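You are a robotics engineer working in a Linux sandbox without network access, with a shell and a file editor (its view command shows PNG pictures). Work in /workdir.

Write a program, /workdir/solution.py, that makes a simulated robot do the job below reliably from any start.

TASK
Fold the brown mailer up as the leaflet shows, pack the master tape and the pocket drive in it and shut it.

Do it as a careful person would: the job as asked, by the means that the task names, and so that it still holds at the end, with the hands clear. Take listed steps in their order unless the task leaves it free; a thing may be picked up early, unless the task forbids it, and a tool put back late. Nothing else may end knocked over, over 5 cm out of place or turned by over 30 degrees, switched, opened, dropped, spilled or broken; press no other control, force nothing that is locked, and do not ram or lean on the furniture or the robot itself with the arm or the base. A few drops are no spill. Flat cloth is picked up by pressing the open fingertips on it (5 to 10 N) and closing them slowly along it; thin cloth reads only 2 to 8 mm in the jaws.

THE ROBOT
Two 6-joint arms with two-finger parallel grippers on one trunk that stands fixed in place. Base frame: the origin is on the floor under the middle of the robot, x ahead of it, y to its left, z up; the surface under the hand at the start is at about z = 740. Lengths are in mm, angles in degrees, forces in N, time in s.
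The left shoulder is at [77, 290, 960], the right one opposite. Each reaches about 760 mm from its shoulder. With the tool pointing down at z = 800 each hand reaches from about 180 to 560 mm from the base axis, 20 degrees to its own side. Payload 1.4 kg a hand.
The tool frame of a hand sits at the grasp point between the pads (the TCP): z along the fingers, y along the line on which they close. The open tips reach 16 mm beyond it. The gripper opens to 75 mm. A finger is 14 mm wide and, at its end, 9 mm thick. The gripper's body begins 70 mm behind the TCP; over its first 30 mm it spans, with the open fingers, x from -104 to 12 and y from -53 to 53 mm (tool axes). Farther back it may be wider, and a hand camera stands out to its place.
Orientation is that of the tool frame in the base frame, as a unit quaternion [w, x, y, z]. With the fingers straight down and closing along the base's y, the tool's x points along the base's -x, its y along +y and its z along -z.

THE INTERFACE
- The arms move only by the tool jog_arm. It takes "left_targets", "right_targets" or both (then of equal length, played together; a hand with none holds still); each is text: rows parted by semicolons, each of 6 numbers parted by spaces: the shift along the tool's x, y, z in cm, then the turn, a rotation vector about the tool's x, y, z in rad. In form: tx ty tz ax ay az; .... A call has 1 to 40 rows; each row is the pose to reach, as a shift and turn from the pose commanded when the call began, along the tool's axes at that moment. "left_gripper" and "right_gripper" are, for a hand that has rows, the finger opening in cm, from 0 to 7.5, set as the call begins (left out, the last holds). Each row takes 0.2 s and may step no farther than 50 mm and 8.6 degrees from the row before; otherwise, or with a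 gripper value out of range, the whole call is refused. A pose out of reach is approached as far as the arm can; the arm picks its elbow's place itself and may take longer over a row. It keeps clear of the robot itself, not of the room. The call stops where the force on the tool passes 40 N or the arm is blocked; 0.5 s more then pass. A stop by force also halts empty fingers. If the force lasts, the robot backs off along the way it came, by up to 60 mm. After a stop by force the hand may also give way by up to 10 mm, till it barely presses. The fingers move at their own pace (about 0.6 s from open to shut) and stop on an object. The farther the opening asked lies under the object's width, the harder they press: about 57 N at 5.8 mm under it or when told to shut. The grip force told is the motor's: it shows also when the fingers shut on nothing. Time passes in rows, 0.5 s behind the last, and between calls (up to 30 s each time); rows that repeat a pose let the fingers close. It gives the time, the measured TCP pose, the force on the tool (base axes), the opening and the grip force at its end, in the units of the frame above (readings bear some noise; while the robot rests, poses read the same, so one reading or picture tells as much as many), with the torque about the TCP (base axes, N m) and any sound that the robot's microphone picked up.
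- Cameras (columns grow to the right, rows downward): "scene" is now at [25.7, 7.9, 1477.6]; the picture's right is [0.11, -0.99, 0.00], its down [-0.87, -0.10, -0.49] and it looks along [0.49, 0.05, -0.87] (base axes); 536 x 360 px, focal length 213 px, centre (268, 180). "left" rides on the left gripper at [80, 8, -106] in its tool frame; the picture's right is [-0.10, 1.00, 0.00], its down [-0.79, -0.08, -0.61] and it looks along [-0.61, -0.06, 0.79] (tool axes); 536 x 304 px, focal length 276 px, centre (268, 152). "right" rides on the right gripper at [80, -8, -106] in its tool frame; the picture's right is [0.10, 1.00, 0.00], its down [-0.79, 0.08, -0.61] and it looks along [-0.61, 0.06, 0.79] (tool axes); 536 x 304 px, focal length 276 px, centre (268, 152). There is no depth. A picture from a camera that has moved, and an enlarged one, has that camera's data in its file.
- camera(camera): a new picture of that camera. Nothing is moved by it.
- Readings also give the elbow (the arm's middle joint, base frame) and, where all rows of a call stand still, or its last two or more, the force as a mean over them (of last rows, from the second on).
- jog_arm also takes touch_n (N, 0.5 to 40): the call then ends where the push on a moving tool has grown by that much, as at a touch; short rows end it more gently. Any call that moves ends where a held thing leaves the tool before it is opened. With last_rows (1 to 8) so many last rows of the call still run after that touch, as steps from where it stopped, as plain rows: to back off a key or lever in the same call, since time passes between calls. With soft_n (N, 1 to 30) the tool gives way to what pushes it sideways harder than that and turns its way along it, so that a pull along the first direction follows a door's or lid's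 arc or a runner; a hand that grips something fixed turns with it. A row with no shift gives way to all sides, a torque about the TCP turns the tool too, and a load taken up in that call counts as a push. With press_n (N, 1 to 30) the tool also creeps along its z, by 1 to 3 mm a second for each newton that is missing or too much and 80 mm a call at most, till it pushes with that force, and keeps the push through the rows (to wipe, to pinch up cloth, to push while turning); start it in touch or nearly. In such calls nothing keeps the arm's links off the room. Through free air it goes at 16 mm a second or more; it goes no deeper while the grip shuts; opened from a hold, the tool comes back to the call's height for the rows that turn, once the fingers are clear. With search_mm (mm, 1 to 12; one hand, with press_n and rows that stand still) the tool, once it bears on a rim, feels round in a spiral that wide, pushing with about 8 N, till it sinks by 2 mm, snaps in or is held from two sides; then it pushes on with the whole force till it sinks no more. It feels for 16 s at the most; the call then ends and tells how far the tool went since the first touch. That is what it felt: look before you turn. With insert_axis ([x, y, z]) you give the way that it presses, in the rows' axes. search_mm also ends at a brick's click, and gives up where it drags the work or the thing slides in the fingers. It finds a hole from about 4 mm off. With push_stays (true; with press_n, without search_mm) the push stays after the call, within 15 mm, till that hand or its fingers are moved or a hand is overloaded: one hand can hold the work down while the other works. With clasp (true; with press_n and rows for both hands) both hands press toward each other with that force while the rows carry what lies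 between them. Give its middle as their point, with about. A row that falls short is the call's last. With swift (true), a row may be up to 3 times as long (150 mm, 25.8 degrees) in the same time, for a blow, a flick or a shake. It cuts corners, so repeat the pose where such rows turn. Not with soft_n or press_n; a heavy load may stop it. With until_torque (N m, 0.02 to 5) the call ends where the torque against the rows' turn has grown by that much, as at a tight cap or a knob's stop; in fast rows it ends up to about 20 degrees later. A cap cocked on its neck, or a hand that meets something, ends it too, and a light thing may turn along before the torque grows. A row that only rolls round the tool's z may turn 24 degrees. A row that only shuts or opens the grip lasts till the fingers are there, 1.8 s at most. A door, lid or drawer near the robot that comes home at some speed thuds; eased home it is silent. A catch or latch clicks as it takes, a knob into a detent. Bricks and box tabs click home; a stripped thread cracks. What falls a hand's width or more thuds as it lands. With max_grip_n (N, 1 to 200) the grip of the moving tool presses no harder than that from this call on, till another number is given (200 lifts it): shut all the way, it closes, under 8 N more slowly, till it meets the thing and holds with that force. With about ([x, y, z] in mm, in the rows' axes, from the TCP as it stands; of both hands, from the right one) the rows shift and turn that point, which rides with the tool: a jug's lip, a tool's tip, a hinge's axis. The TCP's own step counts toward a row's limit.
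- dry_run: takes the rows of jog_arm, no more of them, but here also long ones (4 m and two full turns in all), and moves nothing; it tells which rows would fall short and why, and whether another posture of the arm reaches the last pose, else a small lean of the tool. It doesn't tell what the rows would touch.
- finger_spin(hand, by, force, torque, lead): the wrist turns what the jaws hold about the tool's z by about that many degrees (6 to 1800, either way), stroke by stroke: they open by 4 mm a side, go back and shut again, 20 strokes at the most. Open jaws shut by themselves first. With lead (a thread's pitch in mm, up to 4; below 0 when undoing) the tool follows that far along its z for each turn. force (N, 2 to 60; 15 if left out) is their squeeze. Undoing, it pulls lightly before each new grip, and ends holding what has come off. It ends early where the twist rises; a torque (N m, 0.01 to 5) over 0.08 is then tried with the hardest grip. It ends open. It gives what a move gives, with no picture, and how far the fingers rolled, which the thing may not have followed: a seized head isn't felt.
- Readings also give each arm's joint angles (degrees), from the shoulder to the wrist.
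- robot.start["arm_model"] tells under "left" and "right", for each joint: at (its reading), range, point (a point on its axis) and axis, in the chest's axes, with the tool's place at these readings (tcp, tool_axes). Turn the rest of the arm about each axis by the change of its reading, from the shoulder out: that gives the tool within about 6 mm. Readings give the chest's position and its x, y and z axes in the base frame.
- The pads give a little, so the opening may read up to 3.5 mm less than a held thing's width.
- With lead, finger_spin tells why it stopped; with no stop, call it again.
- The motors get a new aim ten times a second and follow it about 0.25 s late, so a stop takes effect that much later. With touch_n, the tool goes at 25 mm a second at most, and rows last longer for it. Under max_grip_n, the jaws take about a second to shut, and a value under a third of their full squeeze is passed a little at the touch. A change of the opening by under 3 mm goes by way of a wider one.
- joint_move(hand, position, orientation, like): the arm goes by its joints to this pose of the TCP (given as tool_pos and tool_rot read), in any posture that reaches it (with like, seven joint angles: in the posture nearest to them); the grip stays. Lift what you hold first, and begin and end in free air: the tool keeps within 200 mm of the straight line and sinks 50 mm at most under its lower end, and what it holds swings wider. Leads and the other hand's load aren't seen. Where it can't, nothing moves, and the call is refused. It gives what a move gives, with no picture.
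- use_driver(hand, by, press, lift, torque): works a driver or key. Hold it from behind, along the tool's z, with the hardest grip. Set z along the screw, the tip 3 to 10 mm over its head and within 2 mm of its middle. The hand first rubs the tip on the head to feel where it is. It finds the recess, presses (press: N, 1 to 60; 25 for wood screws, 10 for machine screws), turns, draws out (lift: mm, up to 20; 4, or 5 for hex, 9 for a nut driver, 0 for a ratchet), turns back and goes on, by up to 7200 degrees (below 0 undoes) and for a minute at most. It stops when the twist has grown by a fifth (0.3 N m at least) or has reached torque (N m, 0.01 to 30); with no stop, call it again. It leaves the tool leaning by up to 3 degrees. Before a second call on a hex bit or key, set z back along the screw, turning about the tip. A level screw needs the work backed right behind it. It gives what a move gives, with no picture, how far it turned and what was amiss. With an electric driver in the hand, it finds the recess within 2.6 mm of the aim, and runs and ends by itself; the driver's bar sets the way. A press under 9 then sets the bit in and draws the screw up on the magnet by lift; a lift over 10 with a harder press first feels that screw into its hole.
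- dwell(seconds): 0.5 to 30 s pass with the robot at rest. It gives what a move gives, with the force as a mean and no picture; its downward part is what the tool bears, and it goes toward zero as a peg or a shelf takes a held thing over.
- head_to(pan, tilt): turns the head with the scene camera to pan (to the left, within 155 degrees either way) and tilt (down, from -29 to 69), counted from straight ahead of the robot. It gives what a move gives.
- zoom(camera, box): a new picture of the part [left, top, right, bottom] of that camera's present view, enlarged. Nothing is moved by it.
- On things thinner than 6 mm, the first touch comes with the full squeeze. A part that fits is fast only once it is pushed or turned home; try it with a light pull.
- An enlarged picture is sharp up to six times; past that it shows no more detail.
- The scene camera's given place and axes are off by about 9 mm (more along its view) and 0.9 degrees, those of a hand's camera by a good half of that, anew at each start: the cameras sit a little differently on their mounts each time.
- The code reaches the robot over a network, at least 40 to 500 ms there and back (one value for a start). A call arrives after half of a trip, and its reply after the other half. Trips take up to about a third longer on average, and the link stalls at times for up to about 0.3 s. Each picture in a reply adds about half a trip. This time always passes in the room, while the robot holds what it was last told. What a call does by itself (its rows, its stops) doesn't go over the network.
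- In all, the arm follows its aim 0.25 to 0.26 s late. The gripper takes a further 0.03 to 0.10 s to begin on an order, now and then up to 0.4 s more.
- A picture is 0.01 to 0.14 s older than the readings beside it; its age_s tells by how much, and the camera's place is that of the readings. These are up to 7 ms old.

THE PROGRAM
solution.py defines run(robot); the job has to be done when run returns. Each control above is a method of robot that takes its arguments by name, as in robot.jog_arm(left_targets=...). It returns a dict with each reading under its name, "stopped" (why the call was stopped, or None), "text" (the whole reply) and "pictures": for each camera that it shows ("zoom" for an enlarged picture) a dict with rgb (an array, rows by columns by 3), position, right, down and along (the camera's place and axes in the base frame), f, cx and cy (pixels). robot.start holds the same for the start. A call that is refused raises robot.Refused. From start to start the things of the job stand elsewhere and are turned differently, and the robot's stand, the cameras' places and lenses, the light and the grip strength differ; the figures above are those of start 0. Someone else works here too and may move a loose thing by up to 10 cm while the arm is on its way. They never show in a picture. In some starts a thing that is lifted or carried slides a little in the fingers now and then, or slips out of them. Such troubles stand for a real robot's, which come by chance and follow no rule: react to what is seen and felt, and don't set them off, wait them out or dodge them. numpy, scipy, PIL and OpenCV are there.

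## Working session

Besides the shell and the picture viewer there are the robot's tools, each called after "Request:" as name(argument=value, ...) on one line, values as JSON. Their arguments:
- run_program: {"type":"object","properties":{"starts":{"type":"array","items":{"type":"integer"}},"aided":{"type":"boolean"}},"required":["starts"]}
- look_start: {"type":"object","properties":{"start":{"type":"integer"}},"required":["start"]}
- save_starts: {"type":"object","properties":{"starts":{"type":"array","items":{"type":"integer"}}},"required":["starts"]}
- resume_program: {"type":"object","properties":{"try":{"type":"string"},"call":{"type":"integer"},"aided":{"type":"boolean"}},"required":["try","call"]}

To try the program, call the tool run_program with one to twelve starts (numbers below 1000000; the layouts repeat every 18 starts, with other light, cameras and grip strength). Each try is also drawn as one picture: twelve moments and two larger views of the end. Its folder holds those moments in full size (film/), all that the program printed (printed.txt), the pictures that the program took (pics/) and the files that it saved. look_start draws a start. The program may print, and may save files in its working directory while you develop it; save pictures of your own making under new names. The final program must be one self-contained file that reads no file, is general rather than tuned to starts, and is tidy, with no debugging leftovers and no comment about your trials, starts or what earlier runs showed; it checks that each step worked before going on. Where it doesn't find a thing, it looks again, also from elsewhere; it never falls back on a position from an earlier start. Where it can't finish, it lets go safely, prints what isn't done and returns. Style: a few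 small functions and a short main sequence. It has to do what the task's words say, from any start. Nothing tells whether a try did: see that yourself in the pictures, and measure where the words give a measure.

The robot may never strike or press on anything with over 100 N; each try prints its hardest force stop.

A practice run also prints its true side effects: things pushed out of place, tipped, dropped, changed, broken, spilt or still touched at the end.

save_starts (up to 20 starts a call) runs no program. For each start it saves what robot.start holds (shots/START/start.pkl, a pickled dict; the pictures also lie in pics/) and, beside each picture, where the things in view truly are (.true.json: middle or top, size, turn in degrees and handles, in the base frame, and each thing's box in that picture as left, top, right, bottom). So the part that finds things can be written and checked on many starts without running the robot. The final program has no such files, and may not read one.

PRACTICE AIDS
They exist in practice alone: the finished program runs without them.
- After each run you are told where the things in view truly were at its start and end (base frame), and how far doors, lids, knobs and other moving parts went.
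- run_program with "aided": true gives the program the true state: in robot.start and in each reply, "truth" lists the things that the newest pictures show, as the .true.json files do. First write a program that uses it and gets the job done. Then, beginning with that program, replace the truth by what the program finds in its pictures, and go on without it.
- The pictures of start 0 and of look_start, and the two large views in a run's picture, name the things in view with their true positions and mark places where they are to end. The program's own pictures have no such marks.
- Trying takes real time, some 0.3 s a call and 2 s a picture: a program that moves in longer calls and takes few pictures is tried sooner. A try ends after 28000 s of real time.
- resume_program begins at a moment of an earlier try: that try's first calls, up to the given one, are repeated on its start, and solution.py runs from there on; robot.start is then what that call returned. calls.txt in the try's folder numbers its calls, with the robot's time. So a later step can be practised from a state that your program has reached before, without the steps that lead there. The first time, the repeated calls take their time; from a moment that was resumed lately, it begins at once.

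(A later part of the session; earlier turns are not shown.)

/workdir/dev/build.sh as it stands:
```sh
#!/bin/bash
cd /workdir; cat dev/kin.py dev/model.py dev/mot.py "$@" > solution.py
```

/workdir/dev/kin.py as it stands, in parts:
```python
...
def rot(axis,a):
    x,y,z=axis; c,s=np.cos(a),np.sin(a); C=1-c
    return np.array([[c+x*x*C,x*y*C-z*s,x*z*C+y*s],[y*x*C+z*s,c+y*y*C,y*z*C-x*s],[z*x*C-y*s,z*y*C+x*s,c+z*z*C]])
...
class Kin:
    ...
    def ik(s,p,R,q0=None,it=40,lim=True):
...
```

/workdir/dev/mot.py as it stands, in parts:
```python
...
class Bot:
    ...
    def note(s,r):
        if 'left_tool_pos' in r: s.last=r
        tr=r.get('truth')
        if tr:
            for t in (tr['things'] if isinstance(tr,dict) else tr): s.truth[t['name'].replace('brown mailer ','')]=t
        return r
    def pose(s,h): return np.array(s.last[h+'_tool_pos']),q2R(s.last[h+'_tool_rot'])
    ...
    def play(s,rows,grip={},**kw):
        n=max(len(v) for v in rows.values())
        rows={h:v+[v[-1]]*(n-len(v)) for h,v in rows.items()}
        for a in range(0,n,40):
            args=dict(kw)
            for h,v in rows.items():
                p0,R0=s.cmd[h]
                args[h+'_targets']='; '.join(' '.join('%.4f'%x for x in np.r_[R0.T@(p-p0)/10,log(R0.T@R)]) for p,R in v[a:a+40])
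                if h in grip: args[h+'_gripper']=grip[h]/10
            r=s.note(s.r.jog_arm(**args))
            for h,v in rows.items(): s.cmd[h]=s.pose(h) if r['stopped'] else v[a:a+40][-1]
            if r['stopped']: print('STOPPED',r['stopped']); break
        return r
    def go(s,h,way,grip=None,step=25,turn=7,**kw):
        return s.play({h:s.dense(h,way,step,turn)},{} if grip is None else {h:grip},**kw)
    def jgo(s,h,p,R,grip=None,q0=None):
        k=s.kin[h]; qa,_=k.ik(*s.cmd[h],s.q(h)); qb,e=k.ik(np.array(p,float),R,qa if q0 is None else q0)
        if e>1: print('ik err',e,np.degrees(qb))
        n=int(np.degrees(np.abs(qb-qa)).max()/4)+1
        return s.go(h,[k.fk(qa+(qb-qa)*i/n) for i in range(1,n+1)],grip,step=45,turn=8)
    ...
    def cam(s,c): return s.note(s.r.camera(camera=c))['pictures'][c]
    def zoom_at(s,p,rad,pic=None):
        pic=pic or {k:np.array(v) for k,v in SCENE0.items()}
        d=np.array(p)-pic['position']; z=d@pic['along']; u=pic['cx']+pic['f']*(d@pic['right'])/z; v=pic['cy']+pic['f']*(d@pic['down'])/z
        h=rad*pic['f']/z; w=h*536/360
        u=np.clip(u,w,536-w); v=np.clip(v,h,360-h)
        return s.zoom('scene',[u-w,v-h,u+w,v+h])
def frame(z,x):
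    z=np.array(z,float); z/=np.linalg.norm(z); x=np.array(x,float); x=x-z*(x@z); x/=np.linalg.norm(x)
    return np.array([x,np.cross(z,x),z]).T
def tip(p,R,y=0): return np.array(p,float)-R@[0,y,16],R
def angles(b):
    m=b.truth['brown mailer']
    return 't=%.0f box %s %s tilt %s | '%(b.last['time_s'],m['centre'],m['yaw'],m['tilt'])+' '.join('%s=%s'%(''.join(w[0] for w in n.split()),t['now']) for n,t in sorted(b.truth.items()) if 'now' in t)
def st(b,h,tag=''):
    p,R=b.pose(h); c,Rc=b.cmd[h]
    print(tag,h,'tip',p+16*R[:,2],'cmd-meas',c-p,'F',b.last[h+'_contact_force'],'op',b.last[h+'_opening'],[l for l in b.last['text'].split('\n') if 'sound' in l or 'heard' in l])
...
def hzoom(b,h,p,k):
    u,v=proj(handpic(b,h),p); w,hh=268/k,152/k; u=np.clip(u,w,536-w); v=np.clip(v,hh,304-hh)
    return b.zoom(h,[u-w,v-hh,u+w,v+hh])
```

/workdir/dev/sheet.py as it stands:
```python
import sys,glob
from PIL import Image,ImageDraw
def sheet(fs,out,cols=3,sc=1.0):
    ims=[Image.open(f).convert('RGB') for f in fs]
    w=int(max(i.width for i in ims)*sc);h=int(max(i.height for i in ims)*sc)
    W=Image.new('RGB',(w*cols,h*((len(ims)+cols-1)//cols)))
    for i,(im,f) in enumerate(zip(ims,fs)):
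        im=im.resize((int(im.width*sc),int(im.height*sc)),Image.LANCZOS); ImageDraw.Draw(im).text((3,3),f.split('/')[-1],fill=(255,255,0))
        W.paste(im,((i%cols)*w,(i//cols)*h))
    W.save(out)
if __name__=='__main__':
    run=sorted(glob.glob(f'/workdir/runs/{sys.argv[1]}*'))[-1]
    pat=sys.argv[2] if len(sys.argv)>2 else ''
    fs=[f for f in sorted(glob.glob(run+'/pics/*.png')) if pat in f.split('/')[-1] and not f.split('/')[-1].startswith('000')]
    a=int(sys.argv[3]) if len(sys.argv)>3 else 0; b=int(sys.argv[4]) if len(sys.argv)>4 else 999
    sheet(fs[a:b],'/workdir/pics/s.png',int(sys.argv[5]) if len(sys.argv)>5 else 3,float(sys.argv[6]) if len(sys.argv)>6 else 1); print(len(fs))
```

```bash
cd /workdir; python3 dev/sheet.py 008 "" 0 99 3
```

```text
8
```

View /workdir/pics/s.png

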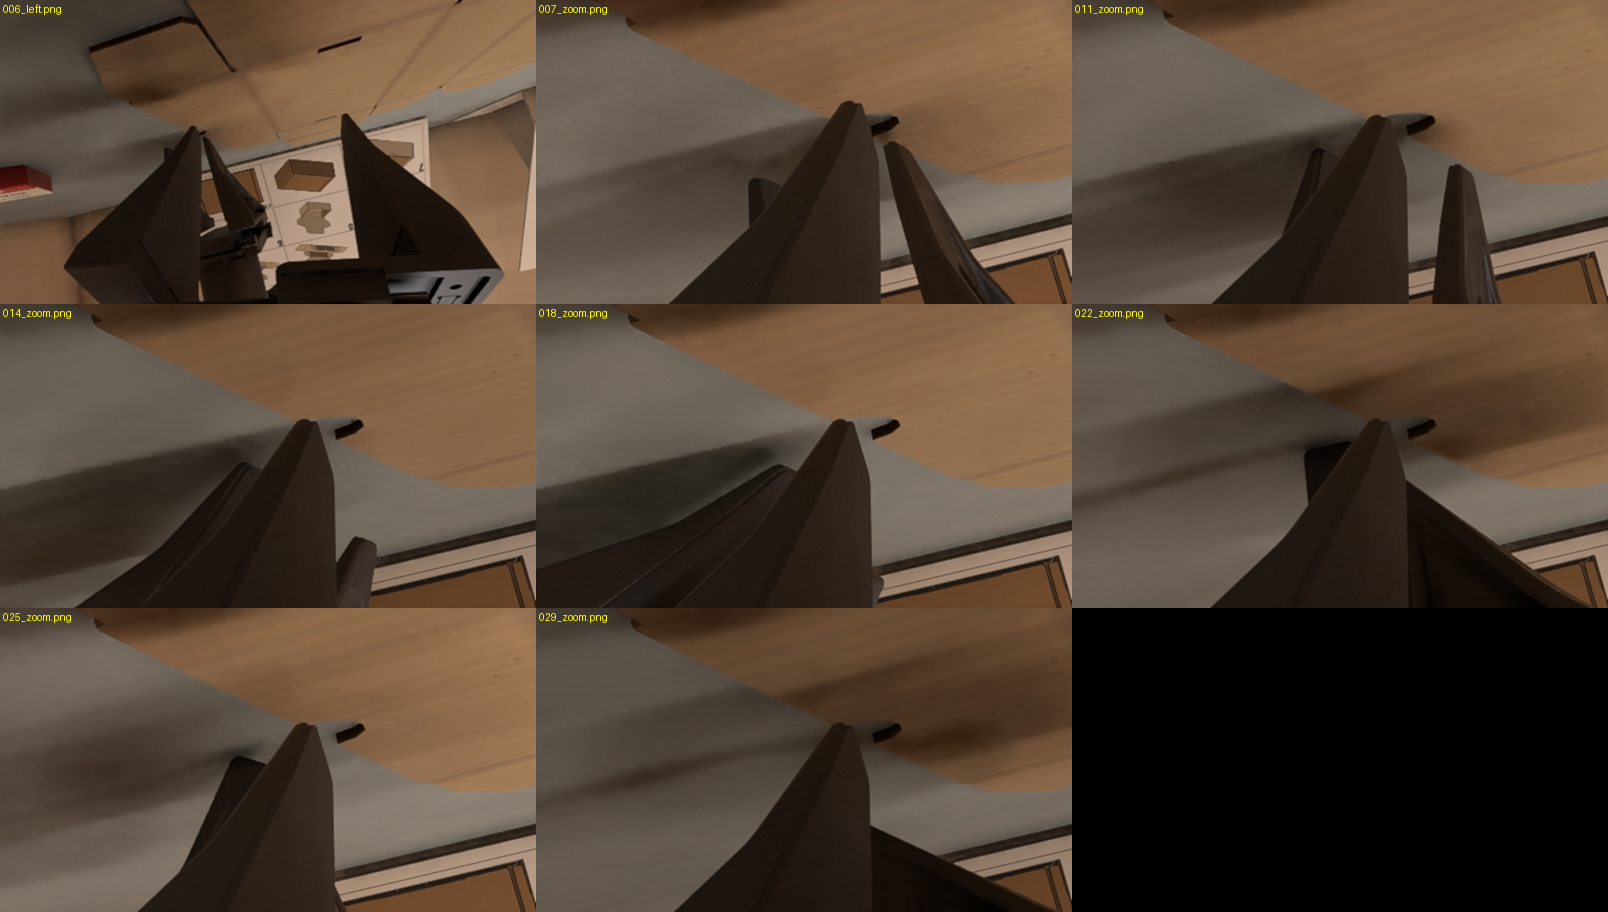

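```bash
cd /workdir; head -14 runs/005_start7/calls.txt; cat > dev/e6.py <<'EOF'
def run(robot):
    b=Bot(robot)
    B=rot(Z,np.radians(4.4)); o=np.array([436,99,740.])
    W=lambda x,y,z: o+B@[x,y,z]
    RR=frame(B@[0,np.tan(np.radians(18)),-1],-X)
    T=lambda y,z: tip(W(40,y,z),RR,-25)
    b.jgo('right',*T(-128,60),50)
    b.go('right',[T(-128,10),T(-128,-3)]); st(b,'right')
    b.cam('scene')
    b.go('right',[T(-92,-3)],step=8); st(b,'right'); print(angles(b))
    b.zoom_at(W(0,-60,0),105)
    def arc(a,r): a=np.radians(a); return T(-52+8-r*np.cos(a),2+r*np.sin(a))
    for a,r in ((12,48),(24,48),(40,48),(60,48)):
        b.go('right',[arc(a,r)],step=5); st(b,'right',a); print(angles(b))
    b.zoom_at(W(0,-60,0),105)
    b.go('right',[T(-130,60)]); print(angles(b))
EOF
dev/build.sh dev/e6.py
```

```text
1 3.6 s jog_arm
2 4.9 s jog_arm
3 5.8 s jog_arm
4 6.7 s jog_arm
5 7.7 s jog_arm
6 8.6 s jog_arm
7 9.4 s jog_arm
8 10.4 s jog_arm
9 11.3 s jog_arm
10 14.3 s jog_arm
11 15.6 s jog_arm
12 16.5 s jog_arm
13 17.4 s jog_arm
14 18.3 s jog_arm
```

Request:
resume_program(try="005_start7", call=9, aided=true)

```text
start 7: the program ran to its end; ended at 25 s after 11 calls; force stops 0; side effects: mailer is still touched; picture: runs/009_start7/film.png
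truly, at the start (base frame, mm): brown mailer middle [436.0, 99.0, 742.0], turned 4.0 degrees; master tape middle [427.0, -185.0, 748.0], turned 63.0 degrees; brown mailer inside top [436.0, 103.0, 743.0], turned 4.0 degrees; pocket drive middle [292.0, -99.0, 748.0], turned -133.0 degrees; green synth lead middle [328.0, 462.0, 743.0]; red synth lead middle [328.0, 551.0, 743.0]; brown mailer left front ear middle [340.0, 11.0, 742.0], turned to -0.0 degrees (shut 90.0, open 0.0); green plug middle [423.0, 483.0, 746.0], turned -90.0 degrees; green plug middle [423.0, 441.0, 746.0], turned -90.0 degrees; red plug middle [423.0, 530.0, 746.0], turned -90.0 degrees; red plug middle [423.0, 572.0, 746.0], turned -90.0 degrees; brown mailer tuck flap middle [418.0, 337.0, 741.0], turned to 0.0 degrees (shut 90.0, open 0.0); brown mailer front wall middle [442.0, 18.0, 742.0], turned to -0.0 degrees (shut 90.0, open 0.0); white plug middle [424.0, 619.0, 746.0], turned -90.0 degrees; brown mailer left wall top middle [289.0, 88.0, 742.0], turned to -0.0 degrees (shut 90.0, open 0.0); brown mailer left lid wing middle [330.0, 254.0, 742.0], turned to -0.0 degrees (shut 90.0, open 0.0)
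truly, at the end (base frame, mm): brown mailer middle [436.0, 99.0, 741.0], turned 4.0 degrees; master tape middle [427.0, -185.0, 748.0], turned 63.0 degrees; brown mailer inside top [436.0, 103.0, 743.0], turned 4.0 degrees; pocket drive middle [292.0, -99.0, 748.0], turned -133.0 degrees; brown mailer back wall middle [430.0, 181.0, 741.0], turned to 0.0 degrees (shut 90.0, open 0.0); brown mailer front wall middle [442.0, 17.0, 741.0], turned to -0.0 degrees (shut 90.0, open 0.0); brown mailer right front ear middle [545.0, 26.0, 742.0], turned to 0.0 degrees (shut 90.0, open 0.0); brown mailer right back ear middle [532.0, 187.0, 741.0], turned to 0.0 degrees (shut 90.0, open 0.0); brown mailer left back ear middle [328.0, 171.0, 741.0], turned to 0.0 degrees (shut 90.0, open 0.0); brown mailer right outer wall middle [550.0, 107.0, 742.0], turned to 0.0 degrees (shut 90.0, open 0.0); brown mailer left outer wall middle [323.0, 90.0, 742.0], turned to 0.0 degrees (shut 90.0, open 0.0); brown mailer lid middle [424.0, 261.0, 741.0], turned to -0.0 degrees (shut 90.0, open 0.0); brown mailer right wall top middle [584.0, 110.0, 742.0], turned to -0.0 degrees (shut 90.0, open 0.0); brown mailer left wall top middle [289.0, 88.0, 742.0], turned to -0.0 degrees (shut 90.0, open 0.0); brown mailer left front ear middle [340.0, 11.0, 741.0], turned to 0.0 degrees (shut 90.0, open 0.0); brown mailer right lid wing middle [518.0, 268.0, 741.0], turned to -0.0 degrees (shut 90.0, open 0.0)
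truly, parts that move: brown mailer left front ear turns from 90 (shut) to 0 (open) degrees: -0 at the start, -0 to -0 on the way, 0 at the end; brown mailer tuck flap turns from 90 (shut) to 0 (open) degrees: 0 at the start, 0 to 0 on the way, 0 at the end; brown mailer front wall turns from 90 (shut) to 0 (open) degrees: -0 at the start, -0 to -0 on the way, -0 at the end; brown mailer left wall top turns from 90 (shut) to 0 (open) degrees: -0 at the start, -0 to -0 on the way, -0 at the end; brown mailer left lid wing turns from 90 (shut) to 0 (open) degrees: -0 at the start, -0 to -0 on the way, -0 at the end; brown mailer back wall turns from 90 (shut) to 0 (open) degrees: -0 at the start, -0 to -0 on the way, 0 at the end; brown mailer left back ear turns from 90 (shut) to 0 (open) degrees: -0 at the start, -0 to -0 on the way, 0 at the end; brown mailer right back ear turns from 90 (shut) to 0 (open) degrees: -0 at the start, -0 to -0 on the way, 0 at the end
 right tip [485.9   0.3 752. ] cmd-meas [-0.1 -2.1 -7.3] F [7.8, 3.4, 1.7] op 50.0 []
 right tip [486.6  18.7 750.5] cmd-meas [-3.5 14.9 -6. ] F [-1.9, -3.9, 4.2] op 50.2 []
t=18 box [436.0, 99.0, 741.0] 4.0 tilt 0 | bw=0.0 fw=-0.0 lbe=0.0 lfe=0.0 llw=-0.0 low=0.0 lwt=-0.0 l=0.0 rbe=0.0 rfe=0.0 rlw=-0.0 row=0.0 rwt=-0.0
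12 right tip [483.9  31.9 761.7] cmd-meas [-0.8  3.1 -2.1] F [-0.3, -0.9, 1.0] op 50.0 []
t=20 box [436.0, 99.0, 741.0] 4.0 tilt 0 | bw=0.0 fw=-0.0 lbe=0.0 lfe=0.0 llw=-0.0 low=0.0 lwt=-0.0 l=-0.0 rbe=0.0 rfe=0.0 rlw=-0.0 row=0.0 rwt=-0.0
24 right tip [484.   31.8 761.7] cmd-meas [-1.1  6.3  7.4] F [-0.1, -0.6, 1.2] op 50.0 []
t=21 box [436.0, 99.0, 741.0] 4.0 tilt 0 | bw=0.0 fw=-0.0 lbe=0.0 lfe=0.0 llw=-0.0 low=0.0 lwt=-0.0 l=-0.0 rbe=0.0 rfe=0.0 rlw=-0.0 row=0.0 rwt=-0.0
40 right tip [481.1  36.4 765.5] cmd-meas [ 1.3  8.8 15. ] F [0.0, 0.3, -0.1] op 50.0 []
t=22 box [436.0, 99.0, 741.0] 4.0 tilt 0 | bw=0.0 fw=-0.0 lbe=0.0 lfe=0.0 llw=-0.0 low=0.0 lwt=-0.0 l=-0.0 rbe=0.0 rfe=0.0 rlw=-0.0 row=0.0 rwt=-0.0
60 right tip [476.3  40.6 766.9] cmd-meas [ 5.  17.3 24.3] F [-0.3, -0.6, -2.3] op 50.0 []
t=24 box [436.0, 99.0, 741.0] 4.0 tilt 0 | bw=0.0 fw=-0.0 lbe=0.0 lfe=0.0 llw=-0.0 low=0.0 lwt=-0.0 l=-0.0 rbe=0.0 rfe=0.0 rlw=-0.0 row=0.0 rwt=-0.0
t=25 box [436.0, 99.0, 741.0] 4.0 tilt 0 | bw=0.0 fw=-0.0 lbe=0.0 lfe=0.0 llw=-0.0 low=0.0 lwt=-0.0 l=-0.0 rbe=0.0 rfe=0.0 rlw=-0.0 row=0.0 rwt=-0.0
```

```bash
cd /workdir; python3 dev/sheet.py 009 "" 0 99 3; cat runs/009*/printed.txt | cut -c1-200
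```

```text
3
 right tip [485.9   0.3 752. ] cmd-meas [-0.1 -2.1 -7.3] F [7.8, 3.4, 1.7] op 50.0 []
 right tip [486.6  18.7 750.5] cmd-meas [-3.5 14.9 -6. ] F [-1.9, -3.9, 4.2] op 50.2 []
t=18 box [436.0, 99.0, 741.0] 4.0 tilt 0 | bw=0.0 fw=-0.0 lbe=0.0 lfe=0.0 llw=-0.0 low=0.0 lwt=-0.0 l=0.0 rbe=0.0 rfe=0.0 rlw=-0.0 row=0.0 rwt=-0.0
12 right tip [483.9  31.9 761.7] cmd-meas [-0.8  3.1 -2.1] F [-0.3, -0.9, 1.0] op 50.0 []
t=20 box [436.0, 99.0, 741.0] 4.0 tilt 0 | bw=0.0 fw=-0.0 lbe=0.0 lfe=0.0 llw=-0.0 low=0.0 lwt=-0.0 l=-0.0 rbe=0.0 rfe=0.0 rlw=-0.0 row=0.0 rwt=-0.0
24 right tip [484.   31.8 761.7] cmd-meas [-1.1  6.3  7.4] F [-0.1, -0.6, 1.2] op 50.0 []
t=21 box [436.0, 99.0, 741.0] 4.0 tilt 0 | bw=0.0 fw=-0.0 lbe=0.0 lfe=0.0 llw=-0.0 low=0.0 lwt=-0.0 l=-0.0 rbe=0.0 rfe=0.0 rlw=-0.0 row=0.0 rwt=-0.0
40 right tip [481.1  36.4 765.5] cmd-meas [ 1.3  8.8 15. ] F [0.0, 0.3, -0.1] op 50.0 []
t=22 box [436.0, 99.0, 741.0] 4.0 tilt 0 | bw=0.0 fw=-0.0 lbe=0.0 lfe=0.0 llw=-0.0 low=0.0 lwt=-0.0 l=-0.0 rbe=0.0 rfe=0.0 rlw=-0.0 row=0.0 rwt=-0.0
60 right tip [476.3  40.6 766.9] cmd-meas [ 5.  17.3 24.3] F [-0.3, -0.6, -2.3] op 50.0 []
t=24 box [436.0, 99.0, 741.0] 4.0 tilt 0 | bw=0.0 fw=-0.0 lbe=0.0 lfe=0.0 llw=-0.0 low=0.0 lwt=-0.0 l=-0.0 rbe=0.0 rfe=0.0 rlw=-0.0 row=0.0 rwt=-0.0
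t=25 box [436.0, 99.0, 741.0] 4.0 tilt 0 | bw=0.0 fw=-0.0 lbe=0.0 lfe=0.0 llw=-0.0 low=0.0 lwt=-0.0 l=-0.0 rbe=0.0 rfe=0.0 rlw=-0.0 row=0.0 rwt=-0.0
```

View /workdir/pics/s.png

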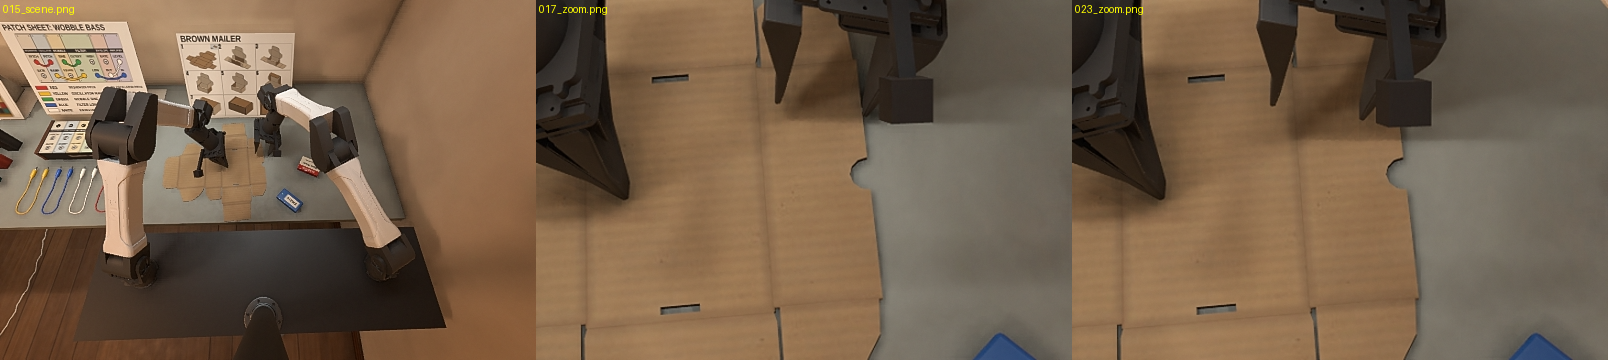

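```bash
cd /workdir; python3 - <<'EOF'
s=open('/workdir/dev/mot.py').read()
s=s.replace("""        for a in range(0,n,40):
""","""        for h,v in rows.items():
            q=s.q(h); worst=0
            for p,R in v:
                q,e=s.kin[h].ik(p,R,q); worst=max(worst,e)
            if worst>1: print('UNREACHABLE',h,worst,np.degrees(q))
        for a in range(0,n,40):
""")
open('/workdir/dev/mot.py','w').write(s)
EOF
cat > dev/e6.py <<'EOF'
def run(robot):
    b=Bot(robot)
    B=rot(Z,np.radians(4.4)); o=np.array([436,99,740.])
    W=lambda x,y,z: o+B@[x,y,z]
    RR=frame(B@[0,np.tan(np.radians(8)),-1],-X)
    T=lambda y,z: tip(W(-45,y,z),RR,-37)
    def look():
        p,R=b.pose('right'); hzoom(b,'right',p+R@[0,-37,16],6); print('finger',B.T@(p+R@[0,-37,16]-o),b.last['right_contact_force'],angles(b)[:60])
    b.jgo('right',*T(-125,40),74)
    b.go('right',[T(-125,10),T(-125,-4)]); b.cam('scene'); look()
    b.go('right',[T(-96,-4)],step=8); look()
    for z in (0,3,6,9,12,16):
        b.go('right',[T(-96,z)],step=5); look()
EOF
dev/build.sh dev/e6.py
```

```text
(no output)
```

Request:
resume_program(try="005_start7", call=9, aided=true)

```text
start 7: the program ran to its end; ended at 25 s after 18 calls; force stops 0; side effects: mailer is still touched; picture: runs/010_start7/film.png
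truly, at the start (base frame, mm): brown mailer middle [436.0, 99.0, 742.0], turned 4.0 degrees; master tape middle [427.0, -185.0, 748.0], turned 63.0 degrees; brown mailer inside top [436.0, 103.0, 743.0], turned 4.0 degrees; pocket drive middle [292.0, -99.0, 748.0], turned -133.0 degrees; green synth lead middle [328.0, 462.0, 743.0]; red synth lead middle [328.0, 551.0, 743.0]; brown mailer left front ear middle [340.0, 11.0, 742.0], turned to -0.0 degrees (shut 90.0, open 0.0); green plug middle [423.0, 483.0, 746.0], turned -90.0 degrees; green plug middle [423.0, 441.0, 746.0], turned -90.0 degrees; red plug middle [423.0, 530.0, 746.0], turned -90.0 degrees; red plug middle [423.0, 572.0, 746.0], turned -90.0 degrees; brown mailer tuck flap middle [418.0, 337.0, 741.0], turned to 0.0 degrees (shut 90.0, open 0.0); brown mailer front wall middle [442.0, 18.0, 742.0], turned to -0.0 degrees (shut 90.0, open 0.0); white plug middle [424.0, 619.0, 746.0], turned -90.0 degrees; brown mailer left wall top middle [289.0, 88.0, 742.0], turned to -0.0 degrees (shut 90.0, open 0.0); brown mailer left lid wing middle [330.0, 254.0, 742.0], turned to -0.0 degrees (shut 90.0, open 0.0)
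truly, at the end (base frame, mm): brown mailer middle [436.0, 99.0, 741.0], turned 4.0 degrees; master tape middle [427.0, -185.0, 748.0], turned 63.0 degrees; brown mailer inside top [436.0, 103.0, 743.0], turned 4.0 degrees; pocket drive middle [292.0, -99.0, 748.0], turned -133.0 degrees; brown mailer front wall middle [442.0, 17.0, 742.0], turned to 0.0 degrees (shut 90.0, open 0.0); brown mailer back wall middle [430.0, 181.0, 741.0], turned to 0.0 degrees (shut 90.0, open 0.0); brown mailer left front ear middle [340.0, 11.0, 742.0], turned to 0.0 degrees (shut 90.0, open 0.0); brown mailer left outer wall middle [323.0, 90.0, 742.0], turned to 0.0 degrees (shut 90.0, open 0.0); brown mailer right back ear middle [532.0, 187.0, 741.0], turned to 0.0 degrees (shut 90.0, open 0.0); brown mailer left back ear middle [328.0, 171.0, 741.0], turned to 0.0 degrees (shut 90.0, open 0.0); brown mailer right outer wall middle [550.0, 107.0, 742.0], turned to 0.0 degrees (shut 90.0, open 0.0); brown mailer lid middle [424.0, 261.0, 741.0], turned to -0.0 degrees (shut 90.0, open 0.0); brown mailer left wall top middle [289.0, 88.0, 742.0], turned to -0.0 degrees (shut 90.0, open 0.0); brown mailer right front ear middle [544.0, 26.0, 742.0], turned to 0.0 degrees (shut 90.0, open 0.0); brown mailer right wall top middle [584.0, 110.0, 742.0], turned to -0.0 degrees (shut 90.0, open 0.0); brown mailer left inner wall middle [256.0, 85.0, 742.0], turned to -0.0 degrees (shut 90.0, open 0.0)
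truly, parts that move: brown mailer left front ear turns from 90 (shut) to 0 (open) degrees: -0 at the start, -0 to -0 on the way, 0 at the end; brown mailer tuck flap turns from 90 (shut) to 0 (open) degrees: 0 at the start, 0 to 0 on the way, 0 at the end; brown mailer front wall turns from 90 (shut) to 0 (open) degrees: -0 at the start, -0 to -0 on the way, 0 at the end; brown mailer left wall top turns from 90 (shut) to 0 (open) degrees: -0 at the start, -0 to -0 on the way, -0 at the end; brown mailer left lid wing turns from 90 (shut) to 0 (open) degrees: -0 at the start, -0 to -0 on the way, -0 at the end; brown mailer back wall turns from 90 (shut) to 0 (open) degrees: 0 at the start, 0 to 0 on the way, 0 at the end; brown mailer right back ear turns from 90 (shut) to 0 (open) degrees: 0 at the start, 0 to 0 on the way, 0 at the end; brown mailer left back ear turns from 90 (shut) to 0 (open) degrees: 0 at the start, 0 to 0 on the way, 0 at the end
finger [ -42.1 -125.6    2.7] [-3.5, -2.9, 2.7] t=15 box [436.0, 99.0, 741.0] 4.0 tilt 0 | bw=0.0 fw=-0.0 lb
finger [ -44.5 -107.4    3.2] [-2.4, -4.0, 2.3] t=17 box [436.0, 99.0, 741.0] 4.0 tilt 0 | bw=0.0 fw=-0.0 lb
finger [ -44.3 -107.4    3.3] [-2.1, -3.9, 0.9] t=19 box [436.0, 99.0, 741.0] 4.0 tilt 0 | bw=0.0 fw=-0.0 lb
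finger [ -44.3 -107.3    3.4] [-1.4, -3.0, 0.8] t=20 box [436.0, 99.0, 741.0] 4.0 tilt 0 | bw=0.0 fw=-0.0 lb
finger [ -44.5 -107.4    4. ] [-3.7, -3.9, 0.0] t=21 box [436.0, 99.0, 741.0] 4.0 tilt 0 | bw=0.0 fw=0.0 lbe
finger [ -45.3 -107.3    5.1] [-0.4, -1.9, -1.2] t=22 box [436.0, 99.0, 741.0] 4.0 tilt 0 | bw=0.0 fw=0.0 lbe
finger [ -46.8 -103.7    7.2] [0.9, 0.1, 0.4] t=24 box [436.0, 99.0, 741.0] 4.0 tilt 0 | bw=0.0 fw=0.0 lbe
finger [ -43.4 -100.4   13.5] [0.7, -0.6, -0.8] t=25 box [436.0, 99.0, 741.0] 4.0 tilt 0 | bw=0.0 fw=0.0 lbe
```

```bash
cd /workdir; python3 dev/sheet.py 010 "" 0 99 3
```

```text
9
```

View /workdir/pics/s.png

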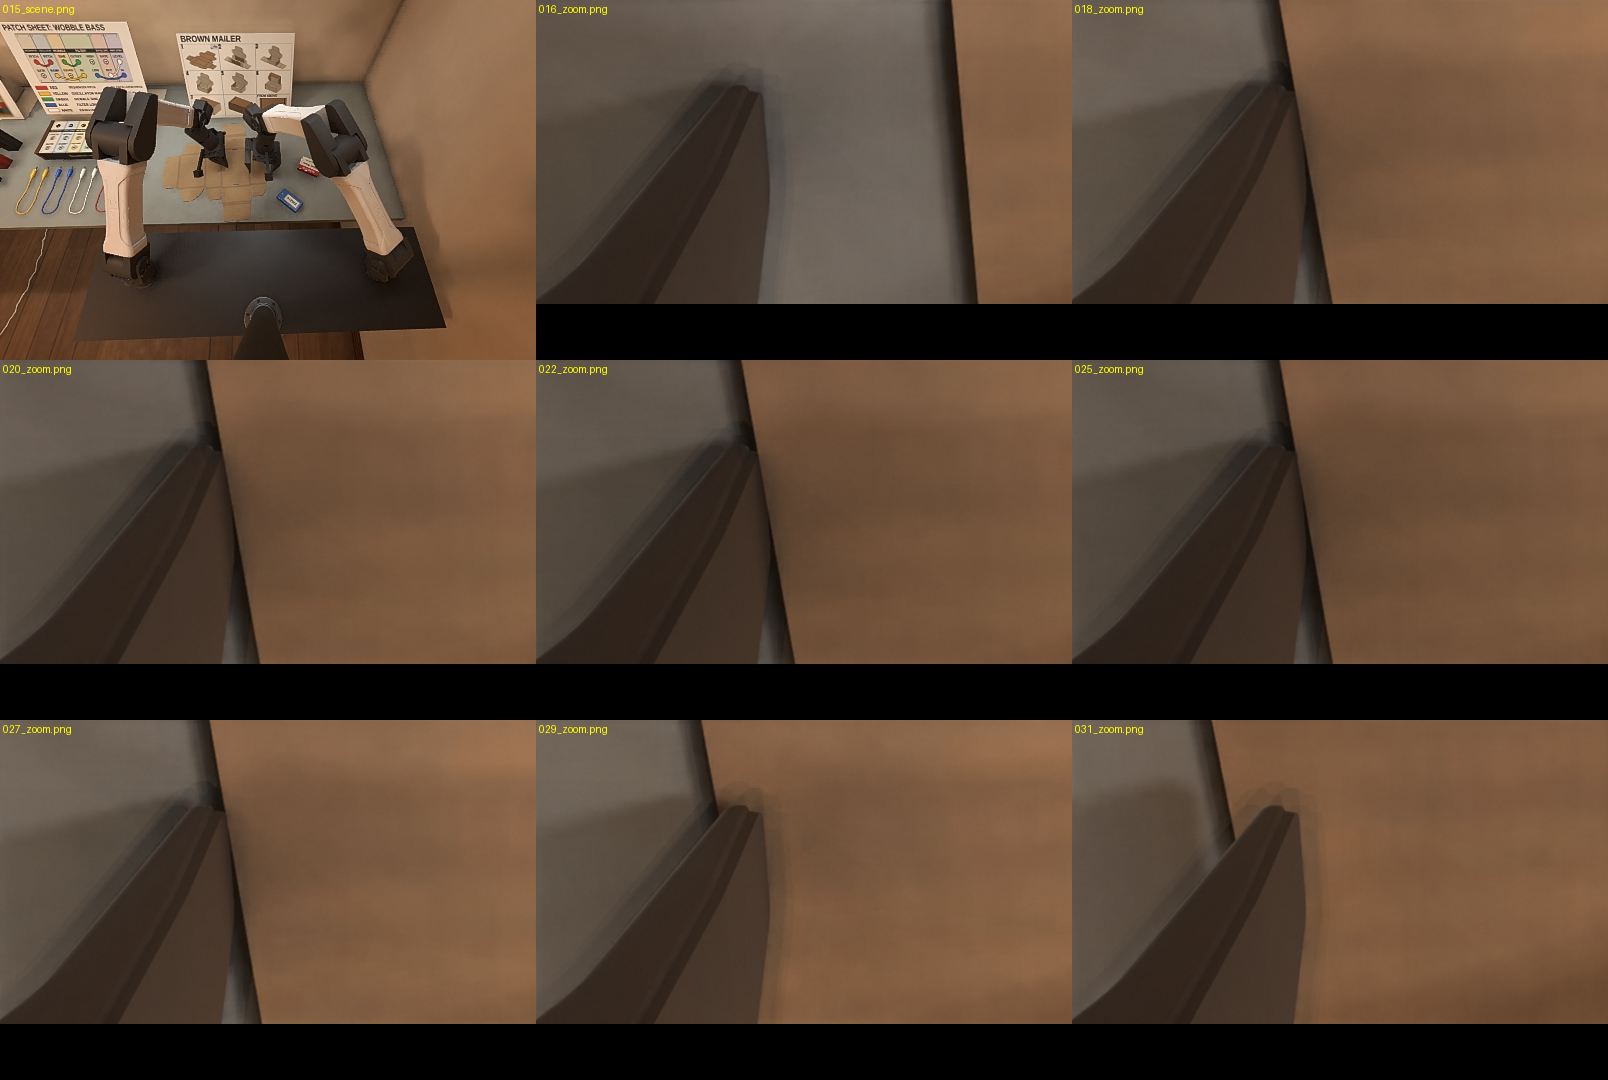

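```bash
cd /workdir; cat > dev/e6.py <<'EOF'
def run(robot):
    b=Bot(robot)
    B=rot(Z,np.radians(4.4)); o=np.array([436,99,740.])
    W=lambda x,y,z: o+B@[x,y,z]
    RL=frame(B@[0,-0.45,-1],-X)
    b.cmd['left']=tip(W(0,25,-12),RL); b.go('left',[tip(W(0,25,-28),RL)]); st(b,'left')
    first=True
    for tilt,push,up in ((0,25,12),(-12,25,12),(8,14,25),(25,25,12)):
        RR=frame(B@[0,np.tan(np.radians(tilt)),-1],-X)
        g=74 if tilt>0 else 0
        T=lambda y,z: tip(W(-45,y,z),RR,-37 if g else 5)
        if first: b.jgo('right',*T(-125,40),g); first=False
        b.go('right',[T(-125,20),T(-125,-4),T(-125,-4)],g)
        b.go('right',[T(-108+push,-4)],step=10); st(b,'right',(tilt,push,up))
        b.go('right',[T(-108+push,24)],step=up); st(b,'right'); print(angles(b)[:70])
        hzoom(b,'right',b.pose('right')[0],2)
        if b.truth['front wall']['now']>5: break
        b.go('right',[T(-125,25)])
EOF
dev/build.sh dev/e6.py
```

```text
(no output)
```

Request:
resume_program(try="005_start7", call=9, aided=true)

```text
start 7: the program ran to its end; ended at 20 s after 6 calls; force stops 0; side effects: mailer is still touched; mailer front is still touched; picture: runs/011_start7/film.png
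truly, at the start (base frame, mm): brown mailer middle [436.0, 99.0, 742.0], turned 4.0 degrees; master tape middle [427.0, -185.0, 748.0], turned 63.0 degrees; brown mailer inside top [436.0, 103.0, 743.0], turned 4.0 degrees; pocket drive middle [292.0, -99.0, 748.0], turned -133.0 degrees; green synth lead middle [328.0, 462.0, 743.0]; red synth lead middle [328.0, 551.0, 743.0]; brown mailer left front ear middle [340.0, 11.0, 742.0], turned to -0.0 degrees (shut 90.0, open 0.0); green plug middle [423.0, 483.0, 746.0], turned -90.0 degrees; green plug middle [423.0, 441.0, 746.0], turned -90.0 degrees; red plug middle [423.0, 530.0, 746.0], turned -90.0 degrees; red plug middle [423.0, 572.0, 746.0], turned -90.0 degrees; brown mailer tuck flap middle [418.0, 337.0, 741.0], turned to 0.0 degrees (shut 90.0, open 0.0); brown mailer front wall middle [442.0, 18.0, 742.0], turned to -0.0 degrees (shut 90.0, open 0.0); white plug middle [424.0, 619.0, 746.0], turned -90.0 degrees; brown mailer left wall top middle [289.0, 88.0, 742.0], turned to -0.0 degrees (shut 90.0, open 0.0); brown mailer left lid wing middle [330.0, 254.0, 742.0], turned to -0.0 degrees (shut 90.0, open 0.0)
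truly, at the end (base frame, mm): brown mailer middle [436.0, 99.0, 742.0], turned 4.0 degrees; master tape middle [427.0, -185.0, 748.0], turned 63.0 degrees; brown mailer inside top [436.0, 103.0, 743.0], turned 4.0 degrees; pocket drive middle [292.0, -99.0, 748.0], turned -133.0 degrees; brown mailer back wall middle [430.0, 181.0, 741.0], turned to 0.6 degrees (shut 90.0, open 0.0); brown mailer front wall middle [442.0, 17.0, 747.0], turned to 7.4 degrees (shut 90.0, open 0.0); brown mailer left front ear middle [340.0, 11.0, 747.0], turned to 0.0 degrees (shut 90.0, open 0.0); brown mailer right back ear middle [532.0, 187.0, 741.0], turned to 0.0 degrees (shut 90.0, open 0.0); brown mailer left back ear middle [328.0, 171.0, 741.0], turned to 0.0 degrees (shut 90.0, open 0.0); brown mailer right outer wall middle [550.0, 107.0, 742.0], turned to 0.0 degrees (shut 90.0, open 0.0); brown mailer left outer wall middle [323.0, 90.0, 742.0], turned to 0.0 degrees (shut 90.0, open 0.0); brown mailer lid middle [424.0, 261.0, 742.0], turned to -0.0 degrees (shut 90.0, open 0.0); brown mailer right front ear middle [544.0, 26.0, 747.0], turned to 0.0 degrees (shut 90.0, open 0.0); brown mailer right wall top middle [584.0, 110.0, 742.0], turned to -0.0 degrees (shut 90.0, open 0.0); brown mailer left wall top middle [289.0, 88.0, 742.0], turned to -0.0 degrees (shut 90.0, open 0.0); brown mailer right lid wing middle [518.0, 268.0, 742.0], turned to -0.0 degrees (shut 90.0, open 0.0)
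truly, parts that move: brown mailer left front ear turns from 90 (shut) to 0 (open) degrees: -0 at the start, -0 to -0 on the way, 0 at the end; brown mailer tuck flap turns from 90 (shut) to 0 (open) degrees: 0 at the start, 0 to 0 on the way, 0 at the end; brown mailer front wall turns from 90 (shut) to 0 (open) degrees: -0 at the start, -0 to 7.4 on the way, 7.4 at the end; brown mailer left wall top turns from 90 (shut) to 0 (open) degrees: -0 at the start, -0 to -0 on the way, -0 at the end; brown mailer left lid wing turns from 90 (shut) to 0 (open) degrees: -0 at the start, -0 to -0 on the way, -0 at the end; brown mailer back wall turns from 90 (shut) to 0 (open) degrees: 0 at the start, 0 to 0.6 on the way, 0.6 at the end; brown mailer right back ear turns from 90 (shut) to 0 (open) degrees: 0 at the start, 0 to 0 on the way, 0 at the end; brown mailer left back ear turns from 90 (shut) to 0 (open) degrees: 0 at the start, 0 to 0 on the way, 0 at the end
 left tip [433.4 123.  742.8] cmd-meas [  0.5   0.4 -30.6] F [-6.3, 4.0, 15.9] op 0.0 []
(0, 25, 12) right tip [400.3 -18.9 742.3] cmd-meas [-2.9 25.5 -6.3] F [-2.9, -8.4, 3.7] op 0.2 []
 right tip [400.7 -18.6 753. ] cmd-meas [-3.3 25.1 11.1] F [6.7, 1.2, -4.2] op 0.2 []
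t=19 box [436.0, 99.0, 742.0] 4.0 tilt 0 | bw=0.5 fw=7.3 lbe=0.0 lfe=0
```

```bash
cd /workdir; python3 dev/sheet.py 011 "" 0 99 3;  cat runs/011*/printed.txt | cut -c1-200
```

```text
1
 left tip [433.4 123.  742.8] cmd-meas [  0.5   0.4 -30.6] F [-6.3, 4.0, 15.9] op 0.0 []
(0, 25, 12) right tip [400.3 -18.9 742.3] cmd-meas [-2.9 25.5 -6.3] F [-2.9, -8.4, 3.7] op 0.2 []
 right tip [400.7 -18.6 753. ] cmd-meas [-3.3 25.1 11.1] F [6.7, 1.2, -4.2] op 0.2 []
t=19 box [436.0, 99.0, 742.0] 4.0 tilt 0 | bw=0.5 fw=7.3 lbe=0.0 lfe=0
```

```bash
cd /workdir; cat runs/011*/calls.txt | tail -3; cat > dev/e6.py <<'EOF'
def run(robot):
    b=Bot(robot)
    B=rot(Z,np.radians(4.4)); o=np.array([436,99,740.])
    W=lambda x,y,z: o+B@[x,y,z]
    RR=frame(B@[0,0,-1],-X)
    T=lambda y,z,R=RR: tip(W(-45,y,z),R,5)
    b.cmd['right']=T(-83,24)
    b.cam('scene')
    def rep(tag):
        p,R=b.pose('right'); print(tag,'finger',B.T@(p+R@[0,5,16]-o),'lag',B.T@(b.cmd['right'][0]-p),b.last['right_contact_force'],angles(b)[:60])
    for y,z in ((-83,34),(-80,44),(-72,50),(-60,50)):
        b.go('right',[T(y,z)],step=6); rep((y,z))
    hzoom(b,'right',b.pose('right')[0],1.5)
    b.go('right',[T(-105,55),T(-125,45)]); rep('away')
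    b.note(robot.dwell(seconds=2)); rep('away')
    b.zoom_at(W(0,-60,0),105)
EOF
dev/build.sh dev/e6.py
```

```text
13 17.9 s jog_arm
14 19.2 s jog_arm
15 19.4 s zoom
```

Request:
resume_program(try="011_start7", call=15, aided=true)

```text
start 7: the program ran to its end; ended at 29 s after 9 calls; force stops 0; side effects: mailer is still touched; picture: runs/012_start7/film.png
truly, at the start (base frame, mm): brown mailer middle [436.0, 99.0, 742.0], turned 4.0 degrees; master tape middle [427.0, -185.0, 748.0], turned 63.0 degrees; brown mailer inside top [436.0, 103.0, 743.0], turned 4.0 degrees; pocket drive middle [292.0, -99.0, 748.0], turned -133.0 degrees; green synth lead middle [328.0, 462.0, 743.0]; red synth lead middle [328.0, 551.0, 743.0]; brown mailer left front ear middle [340.0, 11.0, 742.0], turned to -0.0 degrees (shut 90.0, open 0.0); green plug middle [423.0, 483.0, 746.0], turned -90.0 degrees; green plug middle [423.0, 441.0, 746.0], turned -90.0 degrees; red plug middle [423.0, 530.0, 746.0], turned -90.0 degrees; red plug middle [423.0, 572.0, 746.0], turned -90.0 degrees; brown mailer tuck flap middle [418.0, 337.0, 741.0], turned to 0.0 degrees (shut 90.0, open 0.0); brown mailer front wall middle [442.0, 18.0, 742.0], turned to -0.0 degrees (shut 90.0, open 0.0); white plug middle [424.0, 619.0, 746.0], turned -90.0 degrees; brown mailer left wall top middle [289.0, 88.0, 742.0], turned to -0.0 degrees (shut 90.0, open 0.0); brown mailer left lid wing middle [330.0, 254.0, 742.0], turned to -0.0 degrees (shut 90.0, open 0.0)
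truly, at the end (base frame, mm): brown mailer middle [437.0, 98.0, 741.0], turned 4.0 degrees; master tape middle [427.0, -185.0, 748.0], turned 63.0 degrees; brown mailer inside top [437.0, 102.0, 743.0], turned 4.0 degrees; pocket drive middle [292.0, -99.0, 748.0], turned -133.0 degrees; brown mailer back wall middle [431.0, 180.0, 741.0], turned to 0.0 degrees (shut 90.0, open 0.0); brown mailer front wall middle [443.0, 17.0, 742.0], turned to 1.2 degrees (shut 90.0, open 0.0); brown mailer left front ear middle [341.0, 10.0, 742.0], turned to -0.0 degrees (shut 90.0, open 0.0); brown mailer right back ear middle [533.0, 187.0, 742.0], turned to 0.1 degrees (shut 90.0, open 0.0); brown mailer left back ear middle [329.0, 171.0, 742.0], turned to 0.1 degrees (shut 90.0, open 0.0); brown mailer right outer wall middle [551.0, 107.0, 742.0], turned to 0.2 degrees (shut 90.0, open 0.0); brown mailer left outer wall middle [323.0, 90.0, 742.0], turned to 0.2 degrees (shut 90.0, open 0.0); brown mailer lid middle [425.0, 260.0, 742.0], turned to 0.1 degrees (shut 90.0, open 0.0); brown mailer right wall top middle [585.0, 110.0, 742.0], turned to -0.0 degrees (shut 90.0, open 0.0); brown mailer left wall top middle [290.0, 87.0, 742.0], turned to -0.0 degrees (shut 90.0, open 0.0); brown mailer right front ear middle [545.0, 26.0, 742.0], turned to -0.0 degrees (shut 90.0, open 0.0); brown mailer right lid wing middle [519.0, 268.0, 742.0], turned to 0.0 degrees (shut 90.0, open 0.0)
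truly, parts that move: brown mailer left front ear turns from 90 (shut) to 0 (open) degrees: -0 at the start, -0 to -0 on the way, -0 at the end; brown mailer tuck flap turns from 90 (shut) to 0 (open) degrees: 0 at the start, 0 to 0 on the way, 0 at the end; brown mailer front wall turns from 90 (shut) to 0 (open) degrees: -0 at the start, -0 to 16.5 on the way, 1.2 at the end; brown mailer left wall top turns from 90 (shut) to 0 (open) degrees: -0 at the start, -0 to -0 on the way, -0 at the end; brown mailer left lid wing turns from 90 (shut) to 0 (open) degrees: -0 at the start, -0 to -0 on the way, -0 at the end; brown mailer back wall turns from 90 (shut) to 0 (open) degrees: 0 at the start, 0 to 8.2 on the way, 0 at the end; brown mailer right back ear turns from 90 (shut) to 0 (open) degrees: 0 at the start, 0 to 0.1 on the way, 0.1 at the end; brown mailer left back ear turns from 90 (shut) to 0 (open) degrees: 0 at the start, 0 to 0.1 on the way, 0.1 at the end
(-83, 34) finger [ -43.7 -108.8   22.5] lag [-1.4 24.5 11.1] [2.0, -2.9, -4.2] t=21 box [436.0, 99.0, 744.0] 4.0 tilt 3 | bw=2.7 fw=9.5 lbe
(-80, 44) finger [ -43.8 -106.7   31.7] lag [-1.4 25.4 11.9] [-1.9, -6.4, -2.3] t=22 box [436.0, 99.0, 746.0] 4.0 tilt 5 | bw=5.1 fw=11.9 lb
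(-72, 50) finger [ -44.  -103.7   43.5] lag [-1.2 30.   6.1] [-7.9, -11.6, -1.1] t=23 box [436.0, 99.0, 749.0] 4.0 tilt 8 | bw=8.2 fw=15.5 lb
(-60, 50) finger [ -44.5 -102.    44.3] lag [-0.9 39.9  5.2] [-7.2, -14.7, -0.7] t=24 box [436.0, 99.0, 749.0] 4.0 tilt 8 | bw=8.1 fw=16.5 lb
away finger [ -44.9 -126.5   41.8] lag [-0.1  1.2  3.1] [3.3, 2.6, -0.7] t=26 box [437.0, 99.0, 741.0] 4.0 tilt 0 | bw=0.0 fw=1.2 lbe
away finger [ -45.1 -126.5   41.7] lag [0.1 1.3 3.2] [2.0, 1.5, 0.9] t=29 box [437.0, 98.0, 741.0] 4.0 tilt 0 | bw=0.0 fw=1.2 lbe
```

```bash
cd /workdir; python3 dev/sheet.py 012 "" 0 99 3;  cat runs/012*/printed.txt | cut -c1-200
```

```text
4
(-83, 34) finger [ -43.7 -108.8   22.5] lag [-1.4 24.5 11.1] [2.0, -2.9, -4.2] t=21 box [436.0, 99.0, 744.0] 4.0 tilt 3 | bw=2.7 fw=9.5 lbe
(-80, 44) finger [ -43.8 -106.7   31.7] lag [-1.4 25.4 11.9] [-1.9, -6.4, -2.3] t=22 box [436.0, 99.0, 746.0] 4.0 tilt 5 | bw=5.1 fw=11.9 lb
(-72, 50) finger [ -44.  -103.7   43.5] lag [-1.2 30.   6.1] [-7.9, -11.6, -1.1] t=23 box [436.0, 99.0, 749.0] 4.0 tilt 8 | bw=8.2 fw=15.5 lb
(-60, 50) finger [ -44.5 -102.    44.3] lag [-0.9 39.9  5.2] [-7.2, -14.7, -0.7] t=24 box [436.0, 99.0, 749.0] 4.0 tilt 8 | bw=8.1 fw=16.5 lb
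away finger [ -44.9 -126.5   41.8] lag [-0.1  1.2  3.1] [3.3, 2.6, -0.7] t=26 box [437.0, 99.0, 741.0] 4.0 tilt 0 | bw=0.0 fw=1.2 lbe
away finger [ -45.1 -126.5   41.7] lag [0.1 1.3 3.2] [2.0, 1.5, 0.9] t=29 box [437.0, 98.0, 741.0] 4.0 tilt 0 | bw=0.0 fw=1.2 lbe
```

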